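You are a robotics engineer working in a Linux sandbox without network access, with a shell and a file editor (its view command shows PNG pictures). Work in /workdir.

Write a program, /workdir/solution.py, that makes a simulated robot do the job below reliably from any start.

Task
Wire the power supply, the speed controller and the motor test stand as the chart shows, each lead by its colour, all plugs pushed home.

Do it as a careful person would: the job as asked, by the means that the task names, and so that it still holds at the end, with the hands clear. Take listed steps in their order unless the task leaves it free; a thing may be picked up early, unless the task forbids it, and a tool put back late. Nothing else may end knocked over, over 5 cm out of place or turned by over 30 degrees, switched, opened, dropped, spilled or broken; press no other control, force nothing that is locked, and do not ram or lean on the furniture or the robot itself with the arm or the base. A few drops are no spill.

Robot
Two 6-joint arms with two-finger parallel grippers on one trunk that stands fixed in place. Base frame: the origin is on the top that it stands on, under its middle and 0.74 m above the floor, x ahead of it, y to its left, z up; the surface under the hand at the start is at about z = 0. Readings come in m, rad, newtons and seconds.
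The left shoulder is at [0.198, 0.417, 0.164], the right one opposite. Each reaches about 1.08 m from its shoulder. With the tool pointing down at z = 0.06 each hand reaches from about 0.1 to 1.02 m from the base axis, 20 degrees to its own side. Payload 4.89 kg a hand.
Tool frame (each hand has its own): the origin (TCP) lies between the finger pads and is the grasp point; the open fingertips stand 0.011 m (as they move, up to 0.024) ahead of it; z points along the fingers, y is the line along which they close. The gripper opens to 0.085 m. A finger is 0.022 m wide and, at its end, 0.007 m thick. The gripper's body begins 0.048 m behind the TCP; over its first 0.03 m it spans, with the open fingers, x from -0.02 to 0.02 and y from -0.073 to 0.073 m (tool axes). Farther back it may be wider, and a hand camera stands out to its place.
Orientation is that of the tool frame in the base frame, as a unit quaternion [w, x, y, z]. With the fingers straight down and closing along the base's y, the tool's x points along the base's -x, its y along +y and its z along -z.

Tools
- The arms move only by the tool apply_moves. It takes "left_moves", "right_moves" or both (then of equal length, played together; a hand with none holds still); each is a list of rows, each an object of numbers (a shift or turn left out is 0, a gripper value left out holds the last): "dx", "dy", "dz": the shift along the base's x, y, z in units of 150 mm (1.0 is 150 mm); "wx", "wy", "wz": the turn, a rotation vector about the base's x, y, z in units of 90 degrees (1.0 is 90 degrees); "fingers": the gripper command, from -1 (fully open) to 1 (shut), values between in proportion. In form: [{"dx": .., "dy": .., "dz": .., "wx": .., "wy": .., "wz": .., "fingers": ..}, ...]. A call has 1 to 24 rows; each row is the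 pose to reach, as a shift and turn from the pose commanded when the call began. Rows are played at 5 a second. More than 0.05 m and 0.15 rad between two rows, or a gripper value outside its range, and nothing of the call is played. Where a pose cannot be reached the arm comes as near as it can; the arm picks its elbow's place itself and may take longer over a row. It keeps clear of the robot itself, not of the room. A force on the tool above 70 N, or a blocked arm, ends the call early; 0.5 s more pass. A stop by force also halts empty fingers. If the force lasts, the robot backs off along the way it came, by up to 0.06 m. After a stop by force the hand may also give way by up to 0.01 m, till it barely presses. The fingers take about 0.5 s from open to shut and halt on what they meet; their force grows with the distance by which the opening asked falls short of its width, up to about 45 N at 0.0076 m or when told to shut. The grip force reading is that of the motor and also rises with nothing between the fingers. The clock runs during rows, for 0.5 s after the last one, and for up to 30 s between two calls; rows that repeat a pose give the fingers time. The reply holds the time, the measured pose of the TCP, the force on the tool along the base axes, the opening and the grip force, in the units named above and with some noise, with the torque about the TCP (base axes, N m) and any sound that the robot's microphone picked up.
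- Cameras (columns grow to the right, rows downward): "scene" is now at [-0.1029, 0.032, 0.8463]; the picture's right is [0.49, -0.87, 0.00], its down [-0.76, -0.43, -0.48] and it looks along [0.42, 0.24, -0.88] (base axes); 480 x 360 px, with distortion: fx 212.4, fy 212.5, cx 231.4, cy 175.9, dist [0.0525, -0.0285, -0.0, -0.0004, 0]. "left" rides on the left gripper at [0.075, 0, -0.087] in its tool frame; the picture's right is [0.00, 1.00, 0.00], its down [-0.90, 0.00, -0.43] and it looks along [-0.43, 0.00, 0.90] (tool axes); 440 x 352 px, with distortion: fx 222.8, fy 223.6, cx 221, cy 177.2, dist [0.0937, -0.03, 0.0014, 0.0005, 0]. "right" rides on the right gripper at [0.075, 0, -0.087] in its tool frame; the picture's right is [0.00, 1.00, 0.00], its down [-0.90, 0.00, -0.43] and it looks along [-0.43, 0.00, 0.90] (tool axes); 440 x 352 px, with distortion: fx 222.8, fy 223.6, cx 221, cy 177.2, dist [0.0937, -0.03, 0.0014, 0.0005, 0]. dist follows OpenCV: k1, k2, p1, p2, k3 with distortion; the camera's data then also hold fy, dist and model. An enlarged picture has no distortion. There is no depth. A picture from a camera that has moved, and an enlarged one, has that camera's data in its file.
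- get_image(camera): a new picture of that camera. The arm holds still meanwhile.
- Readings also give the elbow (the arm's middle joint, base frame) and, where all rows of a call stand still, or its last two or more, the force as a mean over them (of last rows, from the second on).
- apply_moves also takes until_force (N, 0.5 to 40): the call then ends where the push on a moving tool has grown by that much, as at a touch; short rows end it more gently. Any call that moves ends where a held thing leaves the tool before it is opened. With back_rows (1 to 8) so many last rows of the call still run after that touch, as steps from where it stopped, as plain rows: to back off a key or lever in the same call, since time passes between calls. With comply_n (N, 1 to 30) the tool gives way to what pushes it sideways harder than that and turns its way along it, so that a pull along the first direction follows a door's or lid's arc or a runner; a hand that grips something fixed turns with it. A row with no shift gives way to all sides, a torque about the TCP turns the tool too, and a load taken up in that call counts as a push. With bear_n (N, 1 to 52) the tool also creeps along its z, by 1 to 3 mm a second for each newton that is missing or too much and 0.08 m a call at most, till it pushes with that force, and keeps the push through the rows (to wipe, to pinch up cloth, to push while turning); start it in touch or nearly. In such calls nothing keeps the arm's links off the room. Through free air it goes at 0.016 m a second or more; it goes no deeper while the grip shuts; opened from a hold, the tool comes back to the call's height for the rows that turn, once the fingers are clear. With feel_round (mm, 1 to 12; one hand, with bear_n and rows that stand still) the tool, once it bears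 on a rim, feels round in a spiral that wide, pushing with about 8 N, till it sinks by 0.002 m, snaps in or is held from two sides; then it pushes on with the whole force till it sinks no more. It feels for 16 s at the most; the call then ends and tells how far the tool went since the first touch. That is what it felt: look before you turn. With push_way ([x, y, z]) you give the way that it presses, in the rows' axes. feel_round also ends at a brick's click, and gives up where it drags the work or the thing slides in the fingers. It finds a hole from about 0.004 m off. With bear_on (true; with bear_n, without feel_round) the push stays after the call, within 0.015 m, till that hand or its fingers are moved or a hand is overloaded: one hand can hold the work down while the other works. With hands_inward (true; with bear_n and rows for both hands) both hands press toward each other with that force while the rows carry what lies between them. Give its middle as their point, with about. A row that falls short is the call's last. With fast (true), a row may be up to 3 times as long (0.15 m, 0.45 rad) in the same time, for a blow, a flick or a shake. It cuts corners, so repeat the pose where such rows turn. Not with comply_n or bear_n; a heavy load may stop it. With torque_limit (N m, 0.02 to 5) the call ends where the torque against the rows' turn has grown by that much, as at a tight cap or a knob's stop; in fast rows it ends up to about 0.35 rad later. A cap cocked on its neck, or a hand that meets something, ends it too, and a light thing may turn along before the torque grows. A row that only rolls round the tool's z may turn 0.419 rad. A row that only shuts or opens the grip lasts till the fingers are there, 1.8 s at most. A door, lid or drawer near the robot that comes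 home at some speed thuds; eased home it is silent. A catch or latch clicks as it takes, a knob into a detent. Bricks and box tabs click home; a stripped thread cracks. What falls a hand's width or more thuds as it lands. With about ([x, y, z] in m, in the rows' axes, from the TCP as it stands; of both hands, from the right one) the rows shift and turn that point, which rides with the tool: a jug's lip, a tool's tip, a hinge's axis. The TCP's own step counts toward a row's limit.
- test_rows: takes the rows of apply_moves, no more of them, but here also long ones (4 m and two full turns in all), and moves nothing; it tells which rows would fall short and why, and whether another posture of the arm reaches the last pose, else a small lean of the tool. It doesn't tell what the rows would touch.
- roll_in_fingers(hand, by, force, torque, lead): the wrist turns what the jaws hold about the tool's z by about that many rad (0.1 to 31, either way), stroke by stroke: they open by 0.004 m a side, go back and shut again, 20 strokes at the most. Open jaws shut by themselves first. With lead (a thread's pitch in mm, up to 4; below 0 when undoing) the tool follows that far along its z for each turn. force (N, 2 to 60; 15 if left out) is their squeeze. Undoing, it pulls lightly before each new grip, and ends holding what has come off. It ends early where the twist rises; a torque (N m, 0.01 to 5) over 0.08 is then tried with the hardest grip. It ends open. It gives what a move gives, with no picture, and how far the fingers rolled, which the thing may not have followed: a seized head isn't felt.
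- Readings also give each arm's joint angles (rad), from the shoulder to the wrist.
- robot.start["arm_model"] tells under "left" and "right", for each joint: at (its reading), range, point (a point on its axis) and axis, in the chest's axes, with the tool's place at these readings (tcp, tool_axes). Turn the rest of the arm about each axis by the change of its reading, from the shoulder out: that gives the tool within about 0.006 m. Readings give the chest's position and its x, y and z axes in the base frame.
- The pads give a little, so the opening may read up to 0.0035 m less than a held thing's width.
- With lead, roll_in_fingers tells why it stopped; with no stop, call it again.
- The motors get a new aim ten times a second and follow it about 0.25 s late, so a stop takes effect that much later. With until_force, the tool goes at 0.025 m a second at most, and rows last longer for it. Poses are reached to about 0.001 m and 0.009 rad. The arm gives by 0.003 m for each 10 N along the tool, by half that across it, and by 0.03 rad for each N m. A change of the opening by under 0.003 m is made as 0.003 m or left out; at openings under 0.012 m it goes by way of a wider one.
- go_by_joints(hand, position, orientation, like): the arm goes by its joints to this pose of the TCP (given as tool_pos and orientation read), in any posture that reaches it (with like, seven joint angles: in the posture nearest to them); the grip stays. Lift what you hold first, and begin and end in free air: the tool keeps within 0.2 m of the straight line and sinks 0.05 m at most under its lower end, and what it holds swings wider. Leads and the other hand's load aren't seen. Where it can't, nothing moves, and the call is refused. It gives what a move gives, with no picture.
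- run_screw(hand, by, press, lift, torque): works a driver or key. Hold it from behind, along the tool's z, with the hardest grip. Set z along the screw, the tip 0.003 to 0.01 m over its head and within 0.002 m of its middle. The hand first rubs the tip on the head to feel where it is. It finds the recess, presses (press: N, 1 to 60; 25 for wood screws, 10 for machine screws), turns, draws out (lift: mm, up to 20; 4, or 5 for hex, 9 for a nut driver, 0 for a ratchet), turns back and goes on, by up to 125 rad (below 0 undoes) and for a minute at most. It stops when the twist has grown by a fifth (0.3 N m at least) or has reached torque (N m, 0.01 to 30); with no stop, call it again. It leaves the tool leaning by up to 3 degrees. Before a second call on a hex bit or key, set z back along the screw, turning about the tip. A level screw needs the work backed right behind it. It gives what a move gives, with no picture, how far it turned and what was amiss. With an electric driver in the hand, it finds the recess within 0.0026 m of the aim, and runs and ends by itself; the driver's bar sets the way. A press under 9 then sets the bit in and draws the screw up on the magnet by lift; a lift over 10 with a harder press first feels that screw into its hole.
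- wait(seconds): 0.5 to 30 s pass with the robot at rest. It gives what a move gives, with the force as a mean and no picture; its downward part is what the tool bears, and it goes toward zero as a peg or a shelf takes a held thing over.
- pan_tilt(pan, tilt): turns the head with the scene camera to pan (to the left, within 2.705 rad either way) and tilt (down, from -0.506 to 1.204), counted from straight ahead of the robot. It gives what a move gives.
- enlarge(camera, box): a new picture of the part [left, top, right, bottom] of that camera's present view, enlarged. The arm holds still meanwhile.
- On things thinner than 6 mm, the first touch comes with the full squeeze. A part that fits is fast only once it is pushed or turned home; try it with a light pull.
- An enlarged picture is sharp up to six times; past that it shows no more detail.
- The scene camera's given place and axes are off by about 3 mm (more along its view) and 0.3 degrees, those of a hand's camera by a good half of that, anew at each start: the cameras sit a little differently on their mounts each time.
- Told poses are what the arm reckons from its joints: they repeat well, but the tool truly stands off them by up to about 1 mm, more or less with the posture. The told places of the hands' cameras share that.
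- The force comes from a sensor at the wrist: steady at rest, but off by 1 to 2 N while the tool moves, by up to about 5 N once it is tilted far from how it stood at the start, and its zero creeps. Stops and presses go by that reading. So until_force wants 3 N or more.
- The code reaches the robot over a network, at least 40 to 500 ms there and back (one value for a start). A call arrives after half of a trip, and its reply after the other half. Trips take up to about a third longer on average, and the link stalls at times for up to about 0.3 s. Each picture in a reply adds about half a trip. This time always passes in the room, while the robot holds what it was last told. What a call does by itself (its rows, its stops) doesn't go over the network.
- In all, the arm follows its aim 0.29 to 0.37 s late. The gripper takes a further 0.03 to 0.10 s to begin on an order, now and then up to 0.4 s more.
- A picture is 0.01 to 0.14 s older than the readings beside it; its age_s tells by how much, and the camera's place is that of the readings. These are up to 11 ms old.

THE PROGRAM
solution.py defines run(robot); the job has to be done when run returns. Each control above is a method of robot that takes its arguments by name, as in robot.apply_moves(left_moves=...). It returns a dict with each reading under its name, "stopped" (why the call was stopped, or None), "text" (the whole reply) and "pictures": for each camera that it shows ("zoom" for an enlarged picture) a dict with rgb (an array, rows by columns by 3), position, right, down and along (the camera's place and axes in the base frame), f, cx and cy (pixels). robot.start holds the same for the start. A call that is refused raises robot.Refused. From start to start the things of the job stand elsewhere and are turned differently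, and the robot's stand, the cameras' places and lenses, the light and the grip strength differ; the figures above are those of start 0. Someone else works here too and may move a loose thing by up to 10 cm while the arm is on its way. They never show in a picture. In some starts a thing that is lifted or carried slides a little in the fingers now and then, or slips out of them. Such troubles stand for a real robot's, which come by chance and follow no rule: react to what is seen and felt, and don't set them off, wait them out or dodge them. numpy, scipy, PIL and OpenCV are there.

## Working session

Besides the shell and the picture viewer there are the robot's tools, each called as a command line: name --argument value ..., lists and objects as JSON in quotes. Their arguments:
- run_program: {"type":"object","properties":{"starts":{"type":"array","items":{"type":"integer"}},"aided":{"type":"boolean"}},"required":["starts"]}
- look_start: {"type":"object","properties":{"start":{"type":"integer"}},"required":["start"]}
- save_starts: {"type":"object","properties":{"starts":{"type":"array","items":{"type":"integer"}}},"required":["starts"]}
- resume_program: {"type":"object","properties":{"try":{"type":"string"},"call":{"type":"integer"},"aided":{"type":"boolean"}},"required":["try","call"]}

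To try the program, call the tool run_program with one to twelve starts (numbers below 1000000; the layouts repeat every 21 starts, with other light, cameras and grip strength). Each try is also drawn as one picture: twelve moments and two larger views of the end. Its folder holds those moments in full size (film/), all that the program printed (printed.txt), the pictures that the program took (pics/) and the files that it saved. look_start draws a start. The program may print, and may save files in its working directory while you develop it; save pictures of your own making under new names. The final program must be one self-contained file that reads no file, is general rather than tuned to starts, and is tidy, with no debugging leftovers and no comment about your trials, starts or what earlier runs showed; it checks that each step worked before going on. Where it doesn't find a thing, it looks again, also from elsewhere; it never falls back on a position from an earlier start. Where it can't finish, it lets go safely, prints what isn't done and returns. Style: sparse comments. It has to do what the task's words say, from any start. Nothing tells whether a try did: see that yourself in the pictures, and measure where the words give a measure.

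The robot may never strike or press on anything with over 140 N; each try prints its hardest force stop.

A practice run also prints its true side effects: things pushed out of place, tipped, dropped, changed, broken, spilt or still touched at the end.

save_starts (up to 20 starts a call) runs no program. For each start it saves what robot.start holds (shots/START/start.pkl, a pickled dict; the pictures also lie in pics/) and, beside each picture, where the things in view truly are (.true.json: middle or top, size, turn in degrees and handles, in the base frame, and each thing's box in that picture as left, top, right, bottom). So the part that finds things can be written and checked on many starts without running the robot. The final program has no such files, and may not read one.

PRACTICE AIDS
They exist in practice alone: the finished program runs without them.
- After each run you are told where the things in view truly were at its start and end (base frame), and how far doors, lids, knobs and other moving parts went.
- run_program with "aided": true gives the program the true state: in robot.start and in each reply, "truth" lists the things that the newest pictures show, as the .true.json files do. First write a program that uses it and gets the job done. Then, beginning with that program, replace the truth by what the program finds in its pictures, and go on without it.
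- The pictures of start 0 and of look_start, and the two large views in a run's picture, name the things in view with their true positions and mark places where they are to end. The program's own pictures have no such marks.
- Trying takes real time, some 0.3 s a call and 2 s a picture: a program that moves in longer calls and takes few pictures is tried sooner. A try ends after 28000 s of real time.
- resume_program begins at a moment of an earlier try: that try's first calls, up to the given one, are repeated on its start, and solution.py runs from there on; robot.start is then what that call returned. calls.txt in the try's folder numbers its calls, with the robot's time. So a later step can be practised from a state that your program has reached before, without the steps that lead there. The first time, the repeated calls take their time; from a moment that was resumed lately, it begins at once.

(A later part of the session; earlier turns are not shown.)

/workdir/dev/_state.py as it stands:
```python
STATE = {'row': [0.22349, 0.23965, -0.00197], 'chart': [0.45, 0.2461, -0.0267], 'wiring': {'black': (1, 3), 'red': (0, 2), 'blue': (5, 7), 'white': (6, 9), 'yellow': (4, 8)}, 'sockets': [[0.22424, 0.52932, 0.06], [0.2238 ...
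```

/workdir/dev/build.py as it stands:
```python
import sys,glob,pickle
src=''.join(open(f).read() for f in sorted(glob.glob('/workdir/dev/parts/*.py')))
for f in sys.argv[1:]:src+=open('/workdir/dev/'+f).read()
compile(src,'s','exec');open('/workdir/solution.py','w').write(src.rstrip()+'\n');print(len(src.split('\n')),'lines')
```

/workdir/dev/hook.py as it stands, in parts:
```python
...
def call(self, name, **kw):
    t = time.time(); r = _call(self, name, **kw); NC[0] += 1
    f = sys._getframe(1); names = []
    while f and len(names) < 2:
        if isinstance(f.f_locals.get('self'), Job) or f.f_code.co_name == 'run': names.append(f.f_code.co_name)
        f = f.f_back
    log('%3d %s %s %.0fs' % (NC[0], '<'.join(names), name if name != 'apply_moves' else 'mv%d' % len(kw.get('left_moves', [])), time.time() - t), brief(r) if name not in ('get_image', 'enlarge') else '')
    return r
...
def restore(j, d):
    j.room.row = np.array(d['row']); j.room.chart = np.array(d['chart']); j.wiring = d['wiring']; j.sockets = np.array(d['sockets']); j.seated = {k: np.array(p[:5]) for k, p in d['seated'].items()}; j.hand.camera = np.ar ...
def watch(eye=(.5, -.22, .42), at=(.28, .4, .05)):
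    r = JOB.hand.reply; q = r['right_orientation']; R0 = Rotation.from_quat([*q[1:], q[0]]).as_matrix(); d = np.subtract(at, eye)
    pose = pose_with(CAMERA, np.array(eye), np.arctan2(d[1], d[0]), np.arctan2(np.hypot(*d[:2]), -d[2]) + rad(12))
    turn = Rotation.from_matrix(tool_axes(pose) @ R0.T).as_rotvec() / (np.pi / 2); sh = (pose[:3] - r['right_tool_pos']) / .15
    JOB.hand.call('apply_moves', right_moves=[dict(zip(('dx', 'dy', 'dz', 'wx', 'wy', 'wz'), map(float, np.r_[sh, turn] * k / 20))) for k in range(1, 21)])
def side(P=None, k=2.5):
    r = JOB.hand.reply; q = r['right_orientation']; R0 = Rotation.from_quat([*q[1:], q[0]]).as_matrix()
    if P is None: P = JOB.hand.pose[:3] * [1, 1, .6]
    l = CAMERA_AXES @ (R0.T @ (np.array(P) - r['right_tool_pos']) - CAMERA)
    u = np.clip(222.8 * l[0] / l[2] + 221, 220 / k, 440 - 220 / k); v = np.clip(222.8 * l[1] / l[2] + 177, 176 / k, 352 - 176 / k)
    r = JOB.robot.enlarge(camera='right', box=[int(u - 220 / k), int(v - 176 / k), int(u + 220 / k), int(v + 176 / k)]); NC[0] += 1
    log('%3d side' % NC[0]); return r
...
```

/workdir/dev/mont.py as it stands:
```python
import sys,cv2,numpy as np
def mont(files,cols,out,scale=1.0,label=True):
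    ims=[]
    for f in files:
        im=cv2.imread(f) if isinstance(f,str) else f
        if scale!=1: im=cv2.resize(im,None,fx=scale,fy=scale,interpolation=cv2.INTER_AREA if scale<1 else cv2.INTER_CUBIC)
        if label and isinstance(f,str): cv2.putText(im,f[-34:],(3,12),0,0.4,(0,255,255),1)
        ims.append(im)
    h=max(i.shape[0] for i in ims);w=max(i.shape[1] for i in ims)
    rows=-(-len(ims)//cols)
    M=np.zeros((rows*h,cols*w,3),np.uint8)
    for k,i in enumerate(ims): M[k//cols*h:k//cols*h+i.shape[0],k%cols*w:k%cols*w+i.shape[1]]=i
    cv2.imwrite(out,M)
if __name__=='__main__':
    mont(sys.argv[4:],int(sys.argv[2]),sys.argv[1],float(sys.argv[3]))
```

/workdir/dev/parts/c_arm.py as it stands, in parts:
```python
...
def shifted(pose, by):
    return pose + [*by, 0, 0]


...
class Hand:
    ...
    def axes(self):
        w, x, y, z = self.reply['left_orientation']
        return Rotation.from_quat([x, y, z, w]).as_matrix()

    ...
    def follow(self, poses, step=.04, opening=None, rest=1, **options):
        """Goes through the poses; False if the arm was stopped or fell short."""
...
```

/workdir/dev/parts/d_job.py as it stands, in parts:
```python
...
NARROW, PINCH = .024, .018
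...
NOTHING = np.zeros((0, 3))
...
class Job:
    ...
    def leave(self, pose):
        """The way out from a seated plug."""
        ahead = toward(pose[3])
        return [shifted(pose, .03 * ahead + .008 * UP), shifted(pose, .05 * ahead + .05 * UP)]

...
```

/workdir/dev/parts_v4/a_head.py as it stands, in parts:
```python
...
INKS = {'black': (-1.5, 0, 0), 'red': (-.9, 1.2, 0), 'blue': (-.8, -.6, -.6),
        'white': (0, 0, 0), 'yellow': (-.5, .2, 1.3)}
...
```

```bash
cd /workdir && awk '/^CHOSE red \(0.0, array\(\[ 0.3735/{f=1} f' runs/028_start8/log.txt | grep -v "^STATE\|look_from\|survey<" | cut -c1-210 | head -230
```

```text
CHOSE red (0.0, array([ 0.3735, -0.4032]), 0)
291 take<wire_next mv15 9s t627.3 p[ 0.3772 -0.3446  0.1347] 266/45 j6 2.54 F[-1.2  0.   0.1] T[-0.01 -0.17  0.08] w0.0850 g0  
292 look_close<take enlarge 1s 
      close [ 0.3746 -0.4032  0.006 ] 267.0 1.79 off [0.0011 0.    ] (0.03, array([267.,  45.]))
293 close_on<take mv3 4s t629.0 p[ 0.3764 -0.3735  0.0604] 267/45 j6 2.58 F[-1.2 -0.1  0.1] T[-0.02 -0.18  0.08] w0.0245 g0  
294 close_on<take mv5 5s t630.8 p[ 0.3761 -0.374   0.0248] 267/45 j6 2.58 F[-0.7 -0.2  1.1] T[-0.04 -0.11  0.05] w0.0245 g0  
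295 close_on<take mv5 10s t633.7 p[ 0.376  -0.3739  0.0251] 267/45 j6 2.58 F[-0.8  0.  -0.2] T[-0.09 -0.14  0.05] w0.0119 g30  
SETBACK no room to lay the red lead
296 let_go<work mv5 22s t640.1 p[ 0.376  -0.3736  0.0546] 267/45 j6 2.58 F[-1.2  0.1 -0.7] T[-0.1  -0.16  0.08] w0.0119 g30  
297 let_go<work mv10 15s t643.0 p[ 0.3745 -0.3848  0.0371] 270/45 j6 2.64 F[-1.1 -0.2 -0.3] T[-0.03 -0.17  0.08] w0.0119 g31  
298 let_go<work mv2 4s t644.4 p[ 0.3745 -0.3848  0.037 ] 270/45 j6 2.64 F[-1.1  0.1  0. ] T[-0.03 -0.17  0.09] w0.0245 g0  
299 let_go<work mv2 3s t645.6 p[ 0.3744 -0.3848  0.1169] 270/45 j6 2.64 F[-1.1 -0.4 -0.6] T[-0.06 -0.16  0.07] w0.0245 g0  
      red [ 0.3725 -0.4145] 266 1.6 [0.0]
CHOSE red (0.0, array([ 0.3725, -0.4145]), 0)
306 draw_out<wire_next mv20 11s t661.0 p[ 0.3703 -0.3125  0.1339] 83/0 j6 -0.69 F[0.  0.2 0.3] T[-0.03  0.    0.  ] w0.0853 g0  
307 look_close<draw_out enlarge 2s 
DRAW [ 0.3747 -0.2837  0.024   1.4543  0.    ] to [ 0.3744 -0.0512  0.006 ] 1
308 close_on<draw_out mv3 3s t662.8 p[ 0.3747 -0.2839  0.0593] 83/-0 j6 -0.71 F[-0.3 -0.1  0.5] T[ 0.02 -0.06  0.  ] w0.0180 g0  
309 close_on<draw_out mv5 4s t664.6 p[ 0.3748 -0.2838  0.0243] 83/0 j6 -0.71 F[-0.5 -0.4  0.5] T[ 0.04 -0.07  0.  ] w0.0180 g0  
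310 close_on<draw_out mv5 41s t671.8 p[ 0.3748 -0.2838  0.0243] 83/0 j6 -0.72 F[0.  0.1 1.1] T[-0.03 -0.01  0.  ] w0.0036 g4  
311 draw_out<wire_next mv3 9s t673.2 p[ 0.3745 -0.2836  0.0587] 83/0 j6 -0.71 F[-0.1 -0.1 -0.5] T[0. 0. 0.] w0.0036 g3  
SETBACK no clear way for the arm
312 let_go<work mv5 12s t675.4 p[ 0.3745 -0.2835  0.0888] 83/0 j6 -0.72 F[-0.2  0.1 -0.4] T[ 0.   -0.02 -0.01] w0.0036 g4  
313 let_go<work mv17 24s t679.8 p[ 0.3743 -0.2244  0.1158] 194/27 j6 0.99 F[-1.1  0.4 -0.5] T[-0.04 -0.19  0.06] w0.0036 g4  
314 let_go<work mv17 22s t684.0 p[ 0.3743 -0.2143  0.0374] 270/45 j6 2.47 F[-1.5 -0.3  0.2] T[-0.03 -0.19  0.1 ] w0.0036 g4  
315 let_go<work mv2 5s t685.4 p[ 0.3743 -0.2142  0.0373] 270/45 j6 2.47 F[-1.2  0.   0.1] T[-0.03 -0.17  0.07] w0.0245 g0  
316 let_go<work mv2 4s t686.6 p[ 0.3744 -0.2146  0.1169] 270/45 j6 2.47 F[-1.  -0.3 -0.8] T[-0.09 -0.15  0.06] w0.0245 g0  
      red [ 0.3653 -0.1026] 79 1.56 [0.0]
      red [ 0.4572 -0.1526] 54 1.55 [0.0]
CHOSE red (0.0, array([ 0.3653, -0.1026]), 0)
323 take<wire_next mv16 9s t701.2 p[ 0.3537 -0.161   0.1342] 79/45 j6 -0.53 F[1.  0.7 0.3] T[-0.08  0.13  0.1 ] w0.0853 g0  
324 look_close<take enlarge 1s 
      close [ 0.3646 -0.1004  0.006 ] 80.0 1.8 off [-0.0006  0.0023] (0.02, array([80., 45.]))
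325 close_on<take mv3 4s t703.1 p[ 0.3603 -0.1295  0.0603] 80/45 j6 -0.55 F[ 1.   0.1 -0.2] T[0.04 0.12 0.1 ] w0.0241 g0  
326 close_on<take mv5 4s t704.9 p[ 0.3591 -0.1291  0.0251] 80/45 j6 -0.55 F[1.  1.  0.7] T[-0.14  0.14  0.09] w0.0241 g0  
327 close_on<take mv5 7s t707.0 p[ 0.3591 -0.1292  0.0252] 80/45 j6 -0.55 F[1.  0.9 0.8] T[-0.13  0.16  0.1 ] w0.0119 g19  
LANDING 0.14 controller + [ 0.3544 -0.0568  0.006 ] -50.814971000721215 -45.0
328 first_end<wire_next mv18 26s t712.2 p[ 0.3767 -0.133   0.3595] 58/-0 j6 -1.29 F[-0.1  0.   0.1] T[ 0.02 -0.01 -0.02] w0.0119 g18  
329 first_end<wire_next mv17 24s t716.4 p[ 0.4077 -0.1411  0.353 ] 0/-45 j6 -2.65 F[-2.3  1.  -0.4] T[-0.05 -0.3   0.14] w0.0119 g19  
330 first_end<wire_next mv15 21s t720.2 p[0.4081 0.1163 0.2335] 6/-45 j6 -2.87 F[-2.   0.3 -0.6] T[ 0.01 -0.25  0.08] w0.0119 g18  
331 first_end<wire_next mv15 25s t724.0 p[0.2444 0.1391 0.0946] -0/-45 j6 -2.87 F[-2.2  0.8  0.1] T[-0.02 -0.31  0.13] w0.0119 g18  
332 sight<enter enlarge 1s 
      held [-0.1 -0.3  0.5 -0.4] 0.88 ring [0.  0.9 1.2] 0.69
333 enter<seat mv4 13s t726.5 p[0.2444 0.1391 0.0843] -0/-45 j6 -2.88 F[-2.4  1.1 -0.2] T[-0.06 -0.28  0.15] w0.0119 g18  
334 enter<seat mv5 13s t728.3 p[0.2447 0.1398 0.0767] -0/-45 j6 -2.88 F[-2.8  1.3  3.1] T[ 0.   -0.17  0.13] w0.0119 g18  
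      tip [ 0.2  0.1 -4.7] depth 0.0
335 push<seat mv5 13s t730.1 p[0.2446 0.1398 0.0701] -0/-46 j6 -2.88 F[-3.3  1.2 12.7] T[-0.02  0.03  0.12] w0.0119 g19  
336 push<seat mv5 16s t731.9 p[0.245  0.1395 0.0672] -0/-46 j6 -2.89 F[-5.   1.9 20.1] T[-0.06  0.15  0.14] w0.0119 g19  
337 push<seat mv5 15s t733.7 p[0.245  0.1393 0.0615] -0/-46 j6 -2.88 F[-2.   2.5 18.9] T[-0.01  0.09  0.12] w0.0119 g19  
      tip [  0.2  -0.4 -19.7] False
338 shove<seat mv2 12s t735.5 p[0.245  0.1394 0.0614] -0/-46 j6 -2.88 F[-2.2  1.3 -0.2] T[-0.08 -0.28  0.17] w0.0180 g0  
339 shove<seat mv3 10s t736.9 p[0.2442 0.1392 0.0709] -0/-45 j6 -2.88 F[-2.2  1.3 -1.1] T[-0.09 -0.18  0.16] w0.0180 g0  
340 shove<seat mv10 10s t739.7 p[0.2331 0.1403 0.0901] -0/-20 j6 -2.70 F[-0.7  0.8 -0.4] T[-0.09 -0.11  0.05] w0.0180 g0  
341 shove<seat mv5 12s t741.5 p[0.2334 0.1403 0.0901] -0/-20 j6 -2.70 F[-1.6  0.2 -0.1] T[-0.07 -0.1   0.05] w0.0076 g30  
342 push<shove mv5 14s t743.3 p[0.2342 0.1396 0.0897] -0/-21 j6 -2.71 F[-6.4  2.2 27.6] T[0.03 0.22 0.04] w0.0076 g30  
343 push<shove mv5 13s t745.1 p[0.2345 0.1397 0.0891] -0/-21 j6 -2.71 F[-8.4  1.1 32.2] T[-0.06  0.24  0.04] w0.0076 g31  
344 push<shove mv5 12s t746.9 p[0.2347 0.1397 0.0889] -0/-21 j6 -2.71 F[-10.1   1.8  41.5] T[0.   0.36 0.03] w0.0076 g30  
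345 push<shove mv5 14s t748.6 p[0.2348 0.1395 0.0873] -0/-21 j6 -2.71 F[-7.4  2.3 40.7] T[ 0.11  0.3  -0.02] w0.0076 g30  
      shoved 1.4 False
346 seat<first_end mv2 13s t750.9 p[0.2347 0.1395 0.0873] -0/-21 j6 -2.71 F[-1.1  0.4  0.1] T[-0.04 -0.19  0.02] w0.0238 g0  
347 seat<first_end mv5 4s t752.6 p[0.2835 0.1402 0.1243] -0/-20 j6 -2.76 F[-1.3  0.2 -0.5] T[-0.03 -0.17  0.01] w0.0238 g0  
348 unplug<seat mv5 4s t754.5 p[0.2946 0.1402 0.1159] -0/-45 j6 -2.91 F[-2.4  1.1 -0.4] T[-0.09 -0.28  0.16] w0.0238 g0  
349 unplug<seat mv9 10s t757.1 p[0.2444 0.1403 0.0649] 0/-45 j6 -2.88 F[-2.2  0.7 -0.7] T[-0.03 -0.22  0.13] w0.0238 g0  
350 unplug<seat mv5 11s t759.0 p[0.2444 0.1403 0.0649] 0/-45 j6 -2.88 F[-2.1  0.6 -0.6] T[-0.02 -0.2   0.12] w0.0119 g32  
351 unplug<seat mv6 11s t761.0 p[0.2441 0.14   0.0777] 0/-45 j6 -2.88 F[-2.5  1.2 -0.8] T[-0.08 -0.24  0.15] w0.0119 g31  
352 unplug<seat mv5 10s t762.8 p[0.2449 0.1402 0.0975] -0/-45 j6 -2.88 F[-2.4  1.1 -1.1] T[-0.06 -0.21  0.13] w0.0119 g31  
SETBACK the red plug does not go home in controller +
353 let_go<work mv5 10s t764.6 p[0.2453 0.1393 0.1276] -0/-45 j6 -2.88 F[-2.1  1.  -1. ] T[-0.04 -0.19  0.13] w0.0119 g31  
354 let_go<work mv14 19s t768.9 p[0.2982 0.1539 0.1329] 69/14 j6 -1.30 F[0.3 0.  0. ] T[-0.02  0.04 -0.02] w0.0119 g31  
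355 let_go<work mv13 21s t772.3 p[0.3164 0.1906 0.0363] 107/45 j6 -0.49 F[0.3 0.5 0.3] T[-0.04  0.04  0.08] w0.0119 g31  
356 let_go<work mv2 6s t773.7 p[0.3164 0.1905 0.0363] 107/45 j6 -0.49 F[0.3 0.7 0.4] T[-0.05  0.01  0.08] w0.0238 g0  
357 let_go<work mv2 6s t774.9 p[0.3164 0.1907 0.1161] 107/44 j6 -0.49 F[-0.1  1.  -0.4] T[-0.02 -0.01  0.06] w0.0238 g0  
      red [0.3388 0.0435] 299 1.73 [0.61]
      red [0.2999 0.2025] 165 1.44 [0.0]
CHOSE red (0.0, array([0.2999, 0.2025]), 0)
364 take<wire_next mv15 9s t789.1 p[0.3581 0.1865 0.1354] 165/45 j6 0.02 F[-1.9  0.6 -0.4] T[-0.01 -0.22  0.05] w0.0853 g0  
365 look_close<take enlarge 1s 
      close [0.2991 0.202  0.006 ] 165.0 1.78 off [-0.0007 -0.0005] (0.01, array([165.,  45.]))
366 close_on<take mv3 5s t790.8 p[0.3267 0.1944 0.0597] 165/45 j6 0.03 F[-1.8  1.   0.4] T[-0.06 -0.26  0.11] w0.0241 g0  
367 close_on<take mv5 9s t792.6 p[0.3277 0.1945 0.026 ] 165/45 j6 0.02 F[-3.5  1.6  5.2] T[-0.05 -0.13  0.07] w0.0241 g0  
368 close_on<take mv5 18s t795.4 p[0.3281 0.1939 0.0265] 166/45 j6 0.03 F[-2.2 -1.7  4.9] T[-0.1 -0.2  0.1] w0.0119 g27  
LANDING 0.41 controller + [ 0.3844 -0.0332  0.006 ] -42.24705567600448 -29.999999999999996
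369 first_end<wire_next mv22 36s t801.7 p[0.3796 0.1114 0.3586] 124/26 j6 -0.38 F[-0.7  0.9  0. ] T[-0.09 -0.1   0.03] w0.0119 g28  
370 first_end<wire_next mv22 27s t806.9 p[ 0.439  -0.1412  0.3581] 0/-30 j6 -2.54 F[-2.2  0.7 -0.5] T[-0.06 -0.32  0.09] w0.0119 g28  
371 first_end<wire_next mv16 22s t810.9 p[0.4392 0.1231 0.2215] 1/-30 j6 -2.86 F[-1.6  0.2 -0.3] T[ 0.   -0.23  0.05] w0.0119 g28  
372 first_end<wire_next mv15 19s t814.7 p[0.2438 0.1389 0.0939] -0/-45 j6 -2.87 F[-2.2  0.4  0. ] T[ 0.02 -0.32  0.07] w0.0119 g28  
373 sight<enter enlarge 1s 
      held [-12.   -0.3  -7.1   0. ] 0.89 ring [0.  0.5 1.1] 0.71
374 enter<seat mv6 14s t817.7 p[0.2459 0.1391 0.0714] -0/-50 j6 -2.91 F[-2.8  0.4  0. ] T[-0.02 -0.29  0.14] w0.0119 g28  
375 enter<seat mv5 13s t819.4 p[0.246  0.1387 0.068 ] -0/-51 j6 -2.91 F[-3.5  1.2  8.3] T[-0.06 -0.09  0.17] w0.0119 g28  
      tip [ 0.6 -0.7  0.5] depth 0.0
376 enter<seat mv5 11s t821.2 p[0.2442 0.1397 0.0916] 0/-45 j6 -2.87 F[-2.   0.7 -1.1] T[-0.03 -0.19  0.12] w0.0119 g27  
377 sight<enter enlarge 1s 
      held [-10.9  -0.4 -18.2   1.5] 0.89 ring [0.  0.5 0.7] 0.71
378 enter<seat mv8 16s t824.6 p[0.2465 0.1399 0.0702] 0/-53 j6 -2.93 F[-2.5  0.9 -0.1] T[-0.03 -0.26  0.18] w0.0119 g28  
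379 enter<seat mv5 12s t826.4 p[0.2448 0.1398 0.0633] 0/-54 j6 -2.93 F[-4.9  0.8  2.3] T[-0.03 -0.11  0.14] w0.0119 g28  
      tip [-1.7  0.1 -3.9] depth 2.4
380 push<seat mv5 14s t828.2 p[0.2451 0.14   0.0608] -0/-55 j6 -2.94 F[-7.2  3.6 19.8] T[-0.03  0.2   0.15] w0.0119 g28  
381 push<seat mv5 12s t830.0 p[0.2453 0.14   0.0605] 0/-55 j6 -2.94 F[-8.2  3.6 24.7] T[-0.05  0.24  0.11] w0.0119 g28  
382 push<seat mv5 9s t831.7 p[0.2453 0.14   0.0603] -0/-55 j6 -2.94 F[-8.9  4.  28.5] T[-0.09  0.32  0.13] w0.0119 g28  
383 push<seat mv5 10s t833.5 p[0.2454 0.14   0.06  ] -0/-55 j6 -2.94 F[-9.2  4.  33. ] T[-0.11  0.35  0.1 ] w0.0119 g28  
384 push<seat mv5 13s t835.3 p[0.2455 0.14   0.0597] -0/-55 j6 -2.94 F[-9.9  4.3 39.9] T[-0.16  0.46  0.1 ] w0.0119 g28  
      tip [-1.8  0.2 -7. ] False
385 shove<seat mv2 19s t838.0 p[0.2458 0.1398 0.0616] -0/-55 j6 -2.94 F[-2.5  1.   1. ] T[-0.1  -0.22  0.24] w0.0180 g0  
386 shove<seat mv3 8s t839.4 p[0.2456 0.1397 0.0651] -0/-54 j6 -2.93 F[-2.5  1.5 -0.8] T[-0.08 -0.2   0.21] w0.0180 g0  
387 shove<seat mv12 13s t842.6 p[0.2327 0.1393 0.0901] 0/-20 j6 -2.70 F[-1.1 -0.1  0. ] T[ 0.03 -0.17  0.01] w0.0180 g0  
388 shove<seat mv5 7s t844.8 p[0.2328 0.1393 0.0901] 0/-20 j6 -2.70 F[-1.2 -0.1  0.2] T[ 0.02 -0.2   0.01] w0.0119 g31  
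389 shove<seat mv2 4s t846.2 p[0.2328 0.1393 0.09  ] 0/-20 j6 -2.70 F[-1.1  0.  -0.2] T[ 0.02 -0.18  0.01] w0.0176 g0  
390 shove<seat mv3 4s t847.6 p[0.2319 0.1403 0.0942] 0/-20 j6 -2.69 F[-0.9  0.2 -0.2] T[ 0.   -0.14  0.01] w0.0176 g0  
391 shove<seat mv5 12s t849.6 p[0.2319 0.1403 0.0942] 0/-20 j6 -2.69 F[-0.7  0.3 -0.4] T[-0.03 -0.09  0.01] w0.0119 g19  
392 shove<seat mv2 6s t851.0 p[0.2319 0.1403 0.0941] 0/-20 j6 -2.69 F[-0.9  0.3  0.1] T[-0.03 -0.17  0.01] w0.0180 g0  
393 shove<seat mv3 6s t852.3 p[0.2326 0.1394 0.0992] -0/-20 j6 -2.70 F[-1.3  0.3 -0.4] T[-0.01 -0.21  0.01] w0.0180 g0  
394 shove<seat mv5 14s t854.5 p[0.2326 0.1393 0.0991] -0/-20 j6 -2.70 F[-1.5  0.  -0.3] T[-0.03 -0.21  0.02] w0.0072 g31  
395 push<shove mv5 13s t856.3 p[0.2329 0.139  0.0944] -0/-21 j6 -2.71 F[-7.   3.1 27.2] T[0.06 0.06 0.03] w0.0072 g31  
396 push<shove mv5 11s t858.1 p[0.2329 0.1389 0.0943] -0/-21 j6 -2.71 F[-8.3  3.4 33.6] T[0.12 0.18 0.  ] w0.0072 g31  
397 push<shove mv5 12s t859.9 p[0.2334 0.1389 0.0933] -1/-21 j6 -2.71 F[-8.9  1.2 38.7] T[0.02 0.19 0.02] w0.0076 g31  
398 push<shove mv5 12s t861.7 p[0.2339 0.1389 0.0924] -1/-21 j6 -2.71 F[-10.4   1.8  44.6] T[0.03 0.26 0.02] w0.0076 g31  
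      shoved 7.0 False
399 seat<first_end mv2 12s t863.9 p[0.2337 0.1389 0.0925] -0/-21 j6 -2.71 F[-1.1  0.3  0.3] T[-0.03 -0.2   0.03] w0.0238 g0  
400 seat<first_end mv5 4s t865.7 p[0.2831 0.1386 0.1282] -0/-20 j6 -2.76 F[-1.5  0.4  0. ] T[-0.03 -0.23  0.01] w0.0238 g0  
401 unplug<seat mv5 4s t867.5 p[0.2934 0.14   0.1152] 0/-45 j6 -2.90 F[-2.9  0.6  0.1] T[-0.01 -0.36  0.09] w0.0238 g0  
402 unplug<seat mv9 10s t870.1 p[0.2429 0.1399 0.0652] -0/-45 j6 -2.88 F[-1.7  1.   0. ] T[-0.05 -0.27  0.15] w0.0238 g0  
403 unplug<seat mv5 13s t872.3 p[0.243  0.1398 0.0653] -0/-45 j6 -2.88 F[-2.3  0.7  0.1] T[-0.01 -0.29  0.11] w0.0119 g20  
404 unplug<seat mv5 11s t874.1 p[0.2429 0.1395 0.0763] -0/-45 j6 -2.88 F[-2.2  0.9 -0.9] T[-0.03 -0.21  0.12] w0.0119 g20  
405 unplug<seat mv5 8s t875.9 p[0.243  0.1397 0.0974] -0/-45 j6 -2.88 F[-2.1  1.1 -0.8] T[-0.07 -0.22  0.14] w0.0119 g19  
SETBACK the red plug does not go home in controller +
406 let_go<work mv5 8s t877.6 p[0.243  0.1395 0.1271] -0/-45 j6 -2.87 F[-2.5  0.8 -0.7] T[-0.03 -0.28  0.12] w0.0119 g20  
407 let_go<work mv14 13s t882.0 p[0.2972 0.1546 0.1323] 69/14 j6 -1.30 F[ 0.  -0.6  0.6] T[ 0.04  0.01 -0.02] w0.0119 g20  
408 let_go<work mv13 11s t885.4 p[0.3175 0.1901 0.0375] 107/45 j6 -0.48 F[-0.3  0.4  0.5] T[-0.05 -0.06  0.01] w0.0119 g20  
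409 let_go<work mv2 7s t886.8 p[0.3175 0.1901 0.0374] 107/45 j6 -0.48 F[-0.2  0.6  0.3] T[-0.05 -0.05  0.02] w0.0241 g0  
410 let_go<work mv2 5s t888.0 p[0.3175 0.1901 0.1167] 107/45 j6 -0.48 F[-0.1  0.5 -0.6] T[0.05 0.03 0.05] w0.0241 g0  
      red [0.3694 0.1034] 316 1.7 [0.7]
      red [0.3229 0.21  ] 118 1.54 [0.0]
CHOSE red (0.0, array([0.3229, 0.21  ]), 0)
417 take<wire_next mv14 8s t902.0 p[0.3507 0.1571 0.1345] 118/45 j6 -0.36 F[-0.2  0.8  0.2] T[-0.04 -0.05  0.07] w0.0853 g0  
418 look_close<take enlarge 1s 
      close [0.3217 0.2116 0.006 ] 119.0 1.8 off [-0.0012  0.0017] (0.01, array([119.,  45.]))
419 close_on<take mv3 4s t903.7 p[0.3362 0.1867 0.0598] 119/45 j6 -0.37 F[-0.7  0.9  0.5] T[-0.08 -0.1   0.02] w0.0245 g0  
420 close_on<take mv5 7s t905.5 p[0.3362 0.1855 0.0253] 119/45 j6 -0.36 F[-0.2  0.6  0.9] T[-0.07 -0.06  0.05] w0.0245 g0  
421 close_on<take mv5 11s t907.5 p[0.3362 0.1855 0.0254] 119/45 j6 -0.36 F[-0.3  0.8  0.7] T[-0.07 -0.07  0.05] w0.0115 g31  
LANDING 0.64 controller + [ 0.3544 -0.0568  0.006 ] -50.814971000721215 -45.0
422 first_end<wire_next mv20 35s t913.7 p[0.3731 0.1201 0.3595] 95/27 j6 -0.78 F[0.  0.1 0.3] T[-0.04  0.02  0.01] w0.0115 g31  
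423 first_end<wire_next mv20 25s t918.5 p[ 0.4081 -0.1411  0.3536] -0/-45 j6 -2.65 F[-2.2  1.1 -0.4] T[-0.06 -0.27  0.13] w0.0119 g31  
424 first_end<wire_next mv15 21s t922.3 p[0.4084 0.1159 0.2329] 6/-45 j6 -2.86 F[-2.4  0.7 -0.4] T[-0.03 -0.31  0.13] w0.0119 g31  
425 first_end<wire_next mv15 19s t926.0 p[0.2438 0.139  0.0947] -0/-45 j6 -2.88 F[-2.   1.  -0.1] T[-0.05 -0.28  0.14] w0.0119 g31  
426 sight<enter enlarge 1s 
      held [ 0.2 -0.3  1.  -0.4] 0.89 ring [0.  1.2 1.5] 0.7
427 enter<seat mv4 10s t928.6 p[0.245  0.1393 0.0849] -0/-45 j6 -2.88 F[-2.4  0.7 -0.1] T[-0.04 -0.31  0.11] w0.0119 g31  
428 enter<seat mv5 10s t930.4 p[0.2447 0.1396 0.0774] -0/-45 j6 -2.88 F[-3.8  1.3  3.1] T[-0.06 -0.16  0.16] w0.0119 g31  
      tip [-0.  -0.2 -4.6] depth 0.0
429 push<seat mv5 9s t932.2 p[0.2446 0.14   0.071 ] -0/-45 j6 -2.88 F[-3.5  1.1 12. ] T[-0.03 -0.05  0.13] w0.0119 g31  
430 push<seat mv5 9s t934.0 p[0.2449 0.1399 0.0685] -0/-46 j6 -2.88 F[-5.1  1.2 21.3] T[0.   0.06 0.11] w0.0119 g31  
431 push<seat mv5 8s t935.8 p[0.2452 0.1397 0.0668] -0/-46 j6 -2.88 F[-6.1  1.1 25.9] T[-0.01  0.2   0.13] w0.0119 g31  
432 push<seat mv5 13s t937.6 p[0.2456 0.1395 0.0636] -0/-46 j6 -2.89 F[-6.8 -1.4 31.2] T[-0.13  0.25  0.13] w0.0119 g31  
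      tip [  0.4  -0.7 -18.1] False
433 shove<seat mv2 13s t939.6 p[0.2458 0.1394 0.0641] -0/-46 j6 -2.89 F[-2.   0.1  2.3] T[-0.08 -0.31  0.13] w0.0180 g0  
434 shove<seat mv3 6s t941.0 p[0.2447 0.1399 0.0705] -0/-45 j6 -2.88 F[-2.3  0.5 -0.5] T[ 0.01 -0.27  0.09] w0.0176 g0  
435 shove<seat mv10 10s t943.8 p[0.2335 0.1407 0.0902] -0/-20 j6 -2.70 F[-0.9 -0.3 -0.3] T[ 0.02 -0.18 -0.01] w0.0176 g0  
436 shove<seat mv5 10s t945.7 p[0.2335 0.1406 0.0902] -0/-20 j6 -2.70 F[-1.1 -0.2  0.2] T[-0.01 -0.17  0.01] w0.0072 g31  
437 push<shove mv5 12s t947.5 p[0.2342 0.1397 0.0877] -0/-20 j6 -2.70 F[-4.3  1.3 28.5] T[0.04 0.06 0.  ] w0.0072 g30  heard: snap
438 push<shove mv5 12s t949.3 p[0.2343 0.1396 0.0876] -0/-20 j6 -2.70 F[-6.   2.2 34.8] T[0.03 0.15 0.  ] w0.0072 g30  
      shoved 1.3 True
439 seat<first_end mv2 13s t951.5 p[0.2343 0.1396 0.0876] -0/-20 j6 -2.70 F[-1.4 -0.1  0.3] T[-0.01 -0.23  0.02] w0.0241 g0  
440 seat<first_end mv5 7s t953.3 p[0.283  0.14   0.1267] -0/-20 j6 -2.75 F[-1.4  0.3  0.1] T[-0.04 -0.23  0.01] w0.0241 g0  
441 take<second_end mv23 12s t958.8 p[0.3025 0.0641 0.1312] 156/13 j6 0.20 F[-0.9  0.4  0.3] T[-0.06 -0.15 -0.01] w0.0853 g0  
442 take<second_end mv22 12s t964.0 p[ 0.3202 -0.0087  0.135 ] 303/45 j6 2.88 F[ 0.  -0.7 -0.2] T[-0.01 -0.02 -0.05] w0.0853 g0  
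443 look_close<take enlarge 1s 
SETBACK the red plug is not where it should be
444 let_go<work mv5 4s t966.0 p[ 0.3204 -0.0086  0.1645] 303/45 j6 2.88 F[ 0.3 -0.7 -0.7] T[-0.08 -0.01 -0.06] w0.0245 g0  
      red [0.3485 0.0697] 312 1.73 [0.76]
CHOSE red (0.76, array([0.3485, 0.0697]), 326)
451 unplug<wire_next mv14 8s t980.9 p[0.3483 0.2453 0.2081] 86/-21 j6 -1.81 F[-0.4  0.1  0.4] T[-0.03 -0.08  0.  ] w0.0241 g0  
452 unplug<wire_next mv13 7s t984.3 p[0.2946 0.1401 0.1149] -0/-45 j6 -2.90 F[-2.5  1.   0. ] T[-0.06 -0.32  0.14] w0.0241 g0  
453 unplug<wire_next mv9 12s t986.9 p[0.2446 0.1402 0.0668] 0/-45 j6 -2.88 F[-0.9  0.9 -0.4] T[-0.03 -0.24  0.13] w0.0241 g0  
454 unplug<wire_next mv5 17s t989.3 p[0.2444 0.1399 0.067 ] 0/-45 j6 -2.88 F[-1.5  0.7 -0.4] T[-0.04 -0.19  0.14] w0.0115 g19  
455 unplug<wire_next mv5 12s t991.1 p[0.2433 0.14   0.0735] -0/-44 j6 -2.87 F[ -0.8   0.  -17.9] T[-0.06 -0.56  0.13] w0.0115 g19  
456 unplug<wire_next mv2 7s t993.3 p[0.2433 0.14   0.0735] -0/-44 j6 -2.87 F[-2.2  0.7 -1. ] T[-0.02 -0.2   0.1 ] w0.0241 g0  
SETBACK the plug in controller + does not come out
457 let_go<work mv5 8s t995.1 p[0.2441 0.1401 0.1075] -0/-45 j6 -2.88 F[-2.1 -0.5 -3. ] T[-0.03 -0.27  0.1 ] w0.0241 g0  
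      red [0.3355 0.0774] 306 1.73 [0.93]
CHOSE red (0.93, array([0.3355, 0.0774]), 320)
465 take<second_end mv15 8s t1013.1 p[0.3257 0.1329 0.1352] 266/45 j6 1.38 F[-1.1 -0.8 -0.7] T[-0.05 -0.17  0.04] w0.0853 g0  
466 look_close<take enlarge 2s 
      close [0.3359 0.078  0.006 ] 306.0 1.8 off [0.0004 0.0006] (0.95, array([266.,  45.]))
467 close_on<take mv3 3s t1014.9 p[0.3245 0.1034 0.0596] 266/45 j6 1.53 F[-1.4 -0.3  0. ] T[-0.02 -0.19  0.09] w0.0335 g0  
468 close_on<take mv5 4s t1016.6 p[0.3246 0.1033 0.0245] 266/45 j6 1.54 F[-1.2 -0.6  0.1] T[ 0.03 -0.16  0.07] w0.0335 g0  
469 close_on<take mv5 11s t1019.6 p[0.3247 0.104  0.0252] 266/45 j6 1.53 F[-1.5 -0.3 -0.1] T[-0.02 -0.19  0.1 ] w0.0119 g31  
470 second_end<wire_next mv2 6s t1020.8 p[0.3245 0.1037 0.0543] 266/45 j6 1.53 F[-1.1 -0.2 -1.2] T[-0.13 -0.14  0.06] w0.0119 g31  
471 second_end<wire_next mv18 25s t1025.3 p[0.2976 0.2848 0.2246] 340/-36 j6 2.96 F[-1.7  0.2 -0.5] T[ 0.03 -0.23  0.  ] w0.0119 g31  
472 second_end<wire_next mv17 26s t1029.5 p[0.2436 0.3256 0.1187] 350/-45 j6 2.99 F[-2.7  0.8 -0.3] T[-0.01 -0.31  0.08] w0.0119 g31  
473 sight<enter enlarge 1s 
      held [ 3.2 -1.1 -1.5 -2.3] 0.83 ring [ 0.1  0.4 -0.2] 0.71
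474 enter<seat mv4 9s t1032.0 p[0.2431 0.3246 0.1121] 350/-45 j6 3.00 F[-2.4  0.5  0. ] T[ 0.01 -0.31  0.06] w0.0119 g30  
475 enter<seat mv5 9s t1033.8 p[0.2431 0.3248 0.104 ] 350/-45 j6 3.00 F[-2.2  1.1  1.7] T[ 0.04 -0.25  0.04] w0.0119 g30  
      tip [ 0.5  0.5 -4.4] depth 0.0
476 push<seat mv5 12s t1035.6 p[0.2435 0.3254 0.0968] 350/-45 j6 3.00 F[-0.7  3.1 11.8] T[ 0.06 -0.09  0.01] w0.0119 g31  
477 push<seat mv5 9s t1037.4 p[0.2439 0.3253 0.0918] 350/-46 j6 3.00 F[-2.2  6.2 15. ] T[ 0.13  0.   -0.06] w0.0119 g31  heard: snap
478 push<seat mv5 6s t1039.2 p[0.2442 0.3255 0.0898] 350/-46 j6 3.00 F[-1.3  7.6 23.3] T[ 0.16  0.17 -0.03] w0.0115 g31  
      tip [  0.8   1.5 -18.3] False
479 shove<seat mv2 5s t1041.0 p[0.2442 0.3255 0.0898] 350/-46 j6 3.00 F[-2.2  0.6 -0.1] T[-0.01 -0.27  0.08] w0.0176 g0  
480 shove<seat mv3 3s t1042.4 p[0.2426 0.3246 0.0988] 350/-45 j6 3.00 F[-2.5  0.8 -0.5] T[-0.03 -0.26  0.07] w0.0176 g0  
481 shove<seat mv10 9s t1045.2 p[0.2339 0.3287 0.113 ] 350/-20 j6 2.88 F[-1.1 -0.3 -0.3] T[ 0.03 -0.19 -0.03] w0.0176 g0  
482 shove<seat mv5 10s t1047.2 p[0.2339 0.3287 0.113 ] 350/-20 j6 2.88 F[-1.  -0.3  0. ] T[ 0.03 -0.16 -0.02] w0.0068 g19  
483 push<shove mv5 11s t1049.0 p[0.235  0.328  0.1112] 350/-21 j6 2.88 F[-4.  -0.5 24.9] T[ 0.08  0.14 -0.02] w0.0072 g20  
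484 push<shove mv5 12s t1050.8 p[0.2356 0.3283 0.1089] 350/-21 j6 2.88 F[-5.8 -3.3 35.2] T[0.05 0.21 0.  ] w0.0076 g21  
485 push<shove mv5 12s t1052.6 p[0.2359 0.3283 0.1086] 350/-21 j6 2.88 F[-7.5 -3.3 42.1] T[0.01 0.31 0.02] w0.0076 g22  
      shoved -0.9 True
486 seat<second_end mv2 8s t1054.4 p[0.2358 0.3282 0.1085] 350/-21 j6 2.88 F[-1.2 -0.2  0.2] T[ 0.02 -0.2  -0.01] w0.0241 g0  
487 seat<second_end mv5 4s t1056.1 p[0.2829 0.3194 0.146 ] 350/-20 j6 2.92 F[-1.  -0.1 -0.2] T[ 0.02 -0.16  0.  ] w0.0241 g0  
490 empty_sockets<work enlarge 1s 
492 empty_sockets<work enlarge 1s 
494 empty_sockets<work enlarge 1s 
495 withdraw<withdraw mv5 4s t1070.6 p[ 0.3622 -0.2358  0.3304] 180/32 j6 0.74 F[-2.   0.5 -0.5] T[-0.03 -0.24  0.04] w0.0853 g0  
497 withdraw<run get_image 1s 
LEAD red test lead [0.224, 0.236, 0.125] [[0.226, 0.33, 0.094], [0.225, 0.14, 0.074], [0.227, 0.139, 0.082], [0.227, 0.332, 0.108]]
LEAD red banana plug [0.225, 0.14, 0.05] 
LEAD red banana plug [0.225, 0.33, 0.07] 
LEAD black test lead [0.217, 0.175, 0.075] [[0.206, 0.261, 0.109], [0.217, 0.089, 0.083], [0.233, 0.095, 0.068], [0.225, 0.28, 0.094]]
LEAD black banana plug [0.225, 0.28, 0.07] 
LEAD black banana plug [0.225, 0.095, 0.046] 
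LEAD yellow test lead [0.227, -0.096, 0.084] [[0.221, 0.026, 0.086], [0.224, -0.235, 0.075], [0.225, -0.235, 0.07], [0.225, 0.03, 0.075]]
LEAD yellow banana plug [0.225, 0.03, 0.046] 
LEAD yellow banana plug [0.225, -0.235, 0.046] 
LEAD blue test lead [0.209, -0.084, 0.094] [[0.2, 0.0, 0.107], [0.208, -0.181, 0.096], [0.225, -0.19, 0.07], [0.224, -0.013, 0.079]]
LEAD blue banana plug [0.225, -0.015, 0.046] 
LEAD blue banana plug [0.225, -0.19, 0.046] 
LEAD white test lead [0.236, -0.155, 0.064] [[0.215, -0.057, 0.086], [0.225, -0.281, 0.075], [0.225, -0.281, 0.075], [0.232, -0.06, 0.075]]
LEAD white banana plug [0.225, -0.06, 0.046] 
LEAD white banana plug [0.225, -0.28, 0.046] 
```

```bash
cd /workdir/dev && cat pic.py; python3 pic.py 3 1 028_start8 332 373 377 426 473 492
```

```text
import glob,re,sys
from mont import mont
def pic(run,call):
    calls=[l.split() for l in open(f'/workdir/runs/{run}/calls.txt') if re.match(r'\d',l)]
    en=[int(c[0]) for c in calls if c[-1]=='enlarge']
    z=sorted(glob.glob(f'/workdir/runs/{run}/pics/*_zoom.png'))
    return z[en.index(call)] if call>0 else z[call]
if __name__=='__main__':
    fs=[]
    for a in sys.argv[3:]:
        if '_' in a: run=a
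        else: fs.append(pic(run,int(a)))
    mont(fs,int(sys.argv[1]),'/workdir/dev/m1.png',float(sys.argv[2]))
```

View /workdir/dev/m1.png

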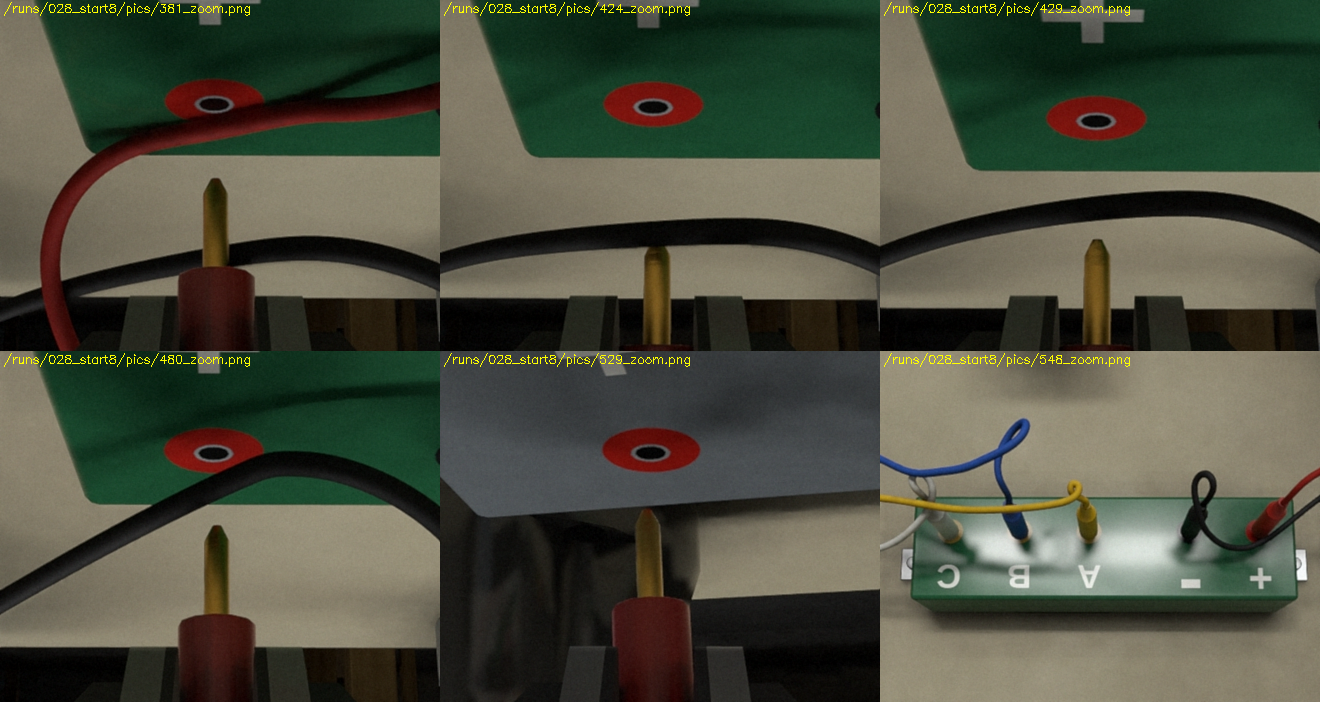

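```bash
cd /workdir/dev && cat mkx.py; cat x8.py; grep -n "^STATE" ../runs/028_start11/log.txt | cut -c1-20 | cat -n | tail -14
cat > x9.py <<'E'
def run(robot):
    j=Job(robot);restore(j,STATE);j.cords={c:NOTHING for c in INKS}
    h=j.hand;h.opening=NARROW;h.whole=h.call('get_image',camera='left')['pictures']['left']
    watch(eye=(.42,.05,.25),at=(.24,.46,.1))
    P=(.245,.47,.11)
    side(P,3)
    a,b=j.leave(h.pose)
    h.follow([a],step=.02);side(P,3);h.call('get_image',camera='left')
    h.follow([b],step=.02);side(P,3);h.call('get_image',camera='left')
    for k in range(4):
        h.follow([shifted(h.pose,-.02*h.axes[:,2])],step=.01,until_force=12.)
        side(np.add(P,(0,0,.03)),3)
    h.call('get_image',camera='left')
E
```

```text
import sys,re
# usage: mkx.py run n xfile  -> builds with STATE = n-th state of that run
L=[l for l in open('/workdir/runs/%s/log.txt'%sys.argv[1]) if l.startswith('STATE')][int(sys.argv[2])]
open('/workdir/dev/_state.py','w').write('STATE = '+L[L.index('{'):]+'\n');print(L[:12])
import subprocess;subprocess.run(['python3','build.py','hook.py','_state.py',*sys.argv[3:]])
BACKS=(-.08,)
def run(robot):
    j=Job(robot);h=j.hand;restore(j,STATE);j.cords={c:NOTHING for c in INKS}
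    watch((.27,-.05,.2),(.24,.45,.1))
    anchor=j.anchor(j.colour);socket=sum(j.wiring[j.colour])-anchor
    way=j.room.first_clear(h.pose,j.arches(anchor, socket),.012,j.tether(anchor))
    for p in way:
        h.go([p],step=.025,rest=3);side((.25,.4,.13),2.5)
    j.seat(socket);side((.25,.4,.13),2.5);leads(j)
    11	221:STATE2 154 {'row
    12	246:STATE3 173 {'row
    13	247:STATE 173 {'row'
    14	288:STATE 202 {'row'
    15	302:STATE 212 {'row'
    16	326:STATE 228 {'row'
    17	346:STATE2 242 {'row
    18	374:STATE3 265 {'row
    19	375:STATE 265 {'row'
    20	379:STATE 267 {'row'
    21	416:STATE 294 {'row'
    22	424:STATE2 300 {'row
    23	445:STATE3 316 {'row
    24	446:STATE 316 {'row'
```

```bash
cd /workdir/dev && python3 mkx.py 028_start11 17 x9.py
```

```text
1366 lines
STATE3 265 {
```

resume_program --try "028_start11" --call 264 --aided true

```text
start 11: the program ran to its end; ended at 659 s after 18 calls; force stops 0; side effects: black lead is still touched; picture: runs/029_start11/film.png
truly, at the start (base frame, m): red test lead middle [0.328, -0.085, 0.003]; red banana plug middle [0.353, 0.087, 0.006], turned -7.0 degrees; red banana plug middle [0.303, -0.258, 0.006], turned -5.0 degrees; black test lead middle [0.281, 0.493, 0.003]; black banana plug middle [0.236, 0.66, 0.006], turned 21.0 degrees; black banana plug middle [0.322, 0.324, 0.006], turned 16.0 degrees; yellow test lead middle [0.333, 0.073, 0.003]; yellow banana plug middle [0.33, 0.247, 0.006], turned 1.0 degrees; yellow banana plug middle [0.334, -0.101, 0.006], turned 179.0 degrees; blue test lead middle [0.391, 0.209, 0.003]; blue banana plug middle [0.395, 0.383, 0.006], turned 0.0 degrees; blue banana plug middle [0.387, 0.035, 0.006], turned 1.0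 degrees; white test lead middle [0.381, 0.409, 0.003]; white banana plug middle [0.377, 0.583, 0.006], turned 3.0 degrees; white banana plug middle [0.385, 0.236, 0.006], turned 4.0 degrees; wiring chart middle [0.543, 0.276, 0.133], turned -88.0 degrees
truly, at the end (base frame, m): red test lead middle [0.225, 0.422, 0.08]; red banana plug middle [0.225, 0.34, 0.046], turned 170.0 degrees; red banana plug middle [0.225, 0.53, 0.07], turned -105.0 degrees; black test lead middle [0.254, 0.416, 0.118]; black banana plug middle [0.226, 0.48, 0.07], turned 82.0 degrees; black banana plug middle [0.225, 0.295, 0.046], turned 27.0 degrees; yellow test lead middle [0.314, 0.081, 0.003]; yellow banana plug middle [0.329, 0.254, 0.006], turned 169.0 degrees; yellow banana plug middle [0.326, -0.091, 0.006], turned 8.0 degrees; blue test lead middle [0.184, 0.083, 0.094]; blue banana plug middle [0.225, 0.185, 0.046], turned -117.0 degrees; blue banana plug middle [0.225, 0.01, 0.046], turned 3.0 degrees; white test lead middle [0.2, 0.025, 0.091]; white banana plug middle [0.225, 0.14, 0.046], turned -177.0 degrees; white banana plug middle [0.225, -0.08, 0.046], turned 78.0 degrees; wiring chart middle [0.543, 0.276, 0.133], turned -88.0 degrees
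```

```bash
cd /workdir/dev && cut -c1-200 ../runs/029_start11/log.txt; ls ../runs/029_start11/pics | tail -30; python3 mont.py m1.png 4 0.9 $(ls ../runs/029_start11/pics/*zoom.png | tail -7) $(ls ../runs/029_start11/pics/*left.png | tail -4)
```

```text
  1 run get_image 3s 
  2 run mv0 28s t644.4 p[0.236  0.4799 0.1086] 360/-21 j6 2.43 F[-0.3 -0.5 -0.3] T[-0.09 -0.09  0.02] w0.0244 g0  hardest press of base, trunk or arm so far: 80 N stops so far: 2
  3 side
  4 run mv3 10s t646.5 p[0.2627 0.4789 0.1053] 360/-20 j6 2.48 F[-1.5 -0.4 -0.3] T[-0.05 -0.03  0.02] w0.0244 g0  hardest press of base, trunk or arm so far: 80 N stops so far: 2
  5 side
  6 run get_image 3s 
  7 run mv4 12s t649.3 p[0.2845 0.4792 0.1573] 360/-21 j6 2.54 F[-5.  -3.2 -3.2] T[-0.21  0.09  0.04] w0.0244 g0  hardest press of base, trunk or arm so far: 80 N stops so far: 2
  8 side
  9 run get_image 4s 
 10 run mv3 12s t651.9 p[0.2849 0.477  0.1644] 360/-22 j6 2.56 F[-4.6 -1.8 -3. ] T[-0.21  0.1   0.09] w0.0244 g0 stopped in row 2 (left hand): the force on the tool changed by as much as was asked; th
 11 side
 12 run mv3 11s t654.1 p[0.2839 0.475  0.1699] 361/-22 j6 2.57 F[-5.1 -1.6 -3.9] T[-0.25  0.15  0.15] w0.0240 g0 stopped in row 3 (left hand): the force on the tool changed by as much as was asked; th
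 13 side
 14 run mv4 11s t656.2 p[0.2824 0.473  0.1734] 361/-23 j6 2.59 F[-6.  -2.1 -5.2] T[-0.19  0.12  0.12] w0.0240 g0 stopped in row 3 (left hand): the force on the tool changed by as much as was asked; th
 15 side
 16 run mv3 11s t658.3 p[0.2811 0.4712 0.1766] 362/-24 j6 2.60 F[-5.7 -1.6 -5.6] T[-0.19  0.15  0.1 ] w0.0240 g0 stopped in row 2 (left hand): the force on the tool changed by as much as was asked; th
 17 side
 18 run get_image 3s 
312_left.json
312_left.png
314_zoom.json
314_zoom.png
316_zoom.json
316_zoom.png
317_left.json
317_left.png
319_zoom.json
319_zoom.png
320_left.json
320_left.png
322_zoom.json
322_zoom.png
324_zoom.json
324_zoom.png
326_zoom.json
326_zoom.png
329_zoom.json
329_zoom.png
330_left.json
330_left.png
```

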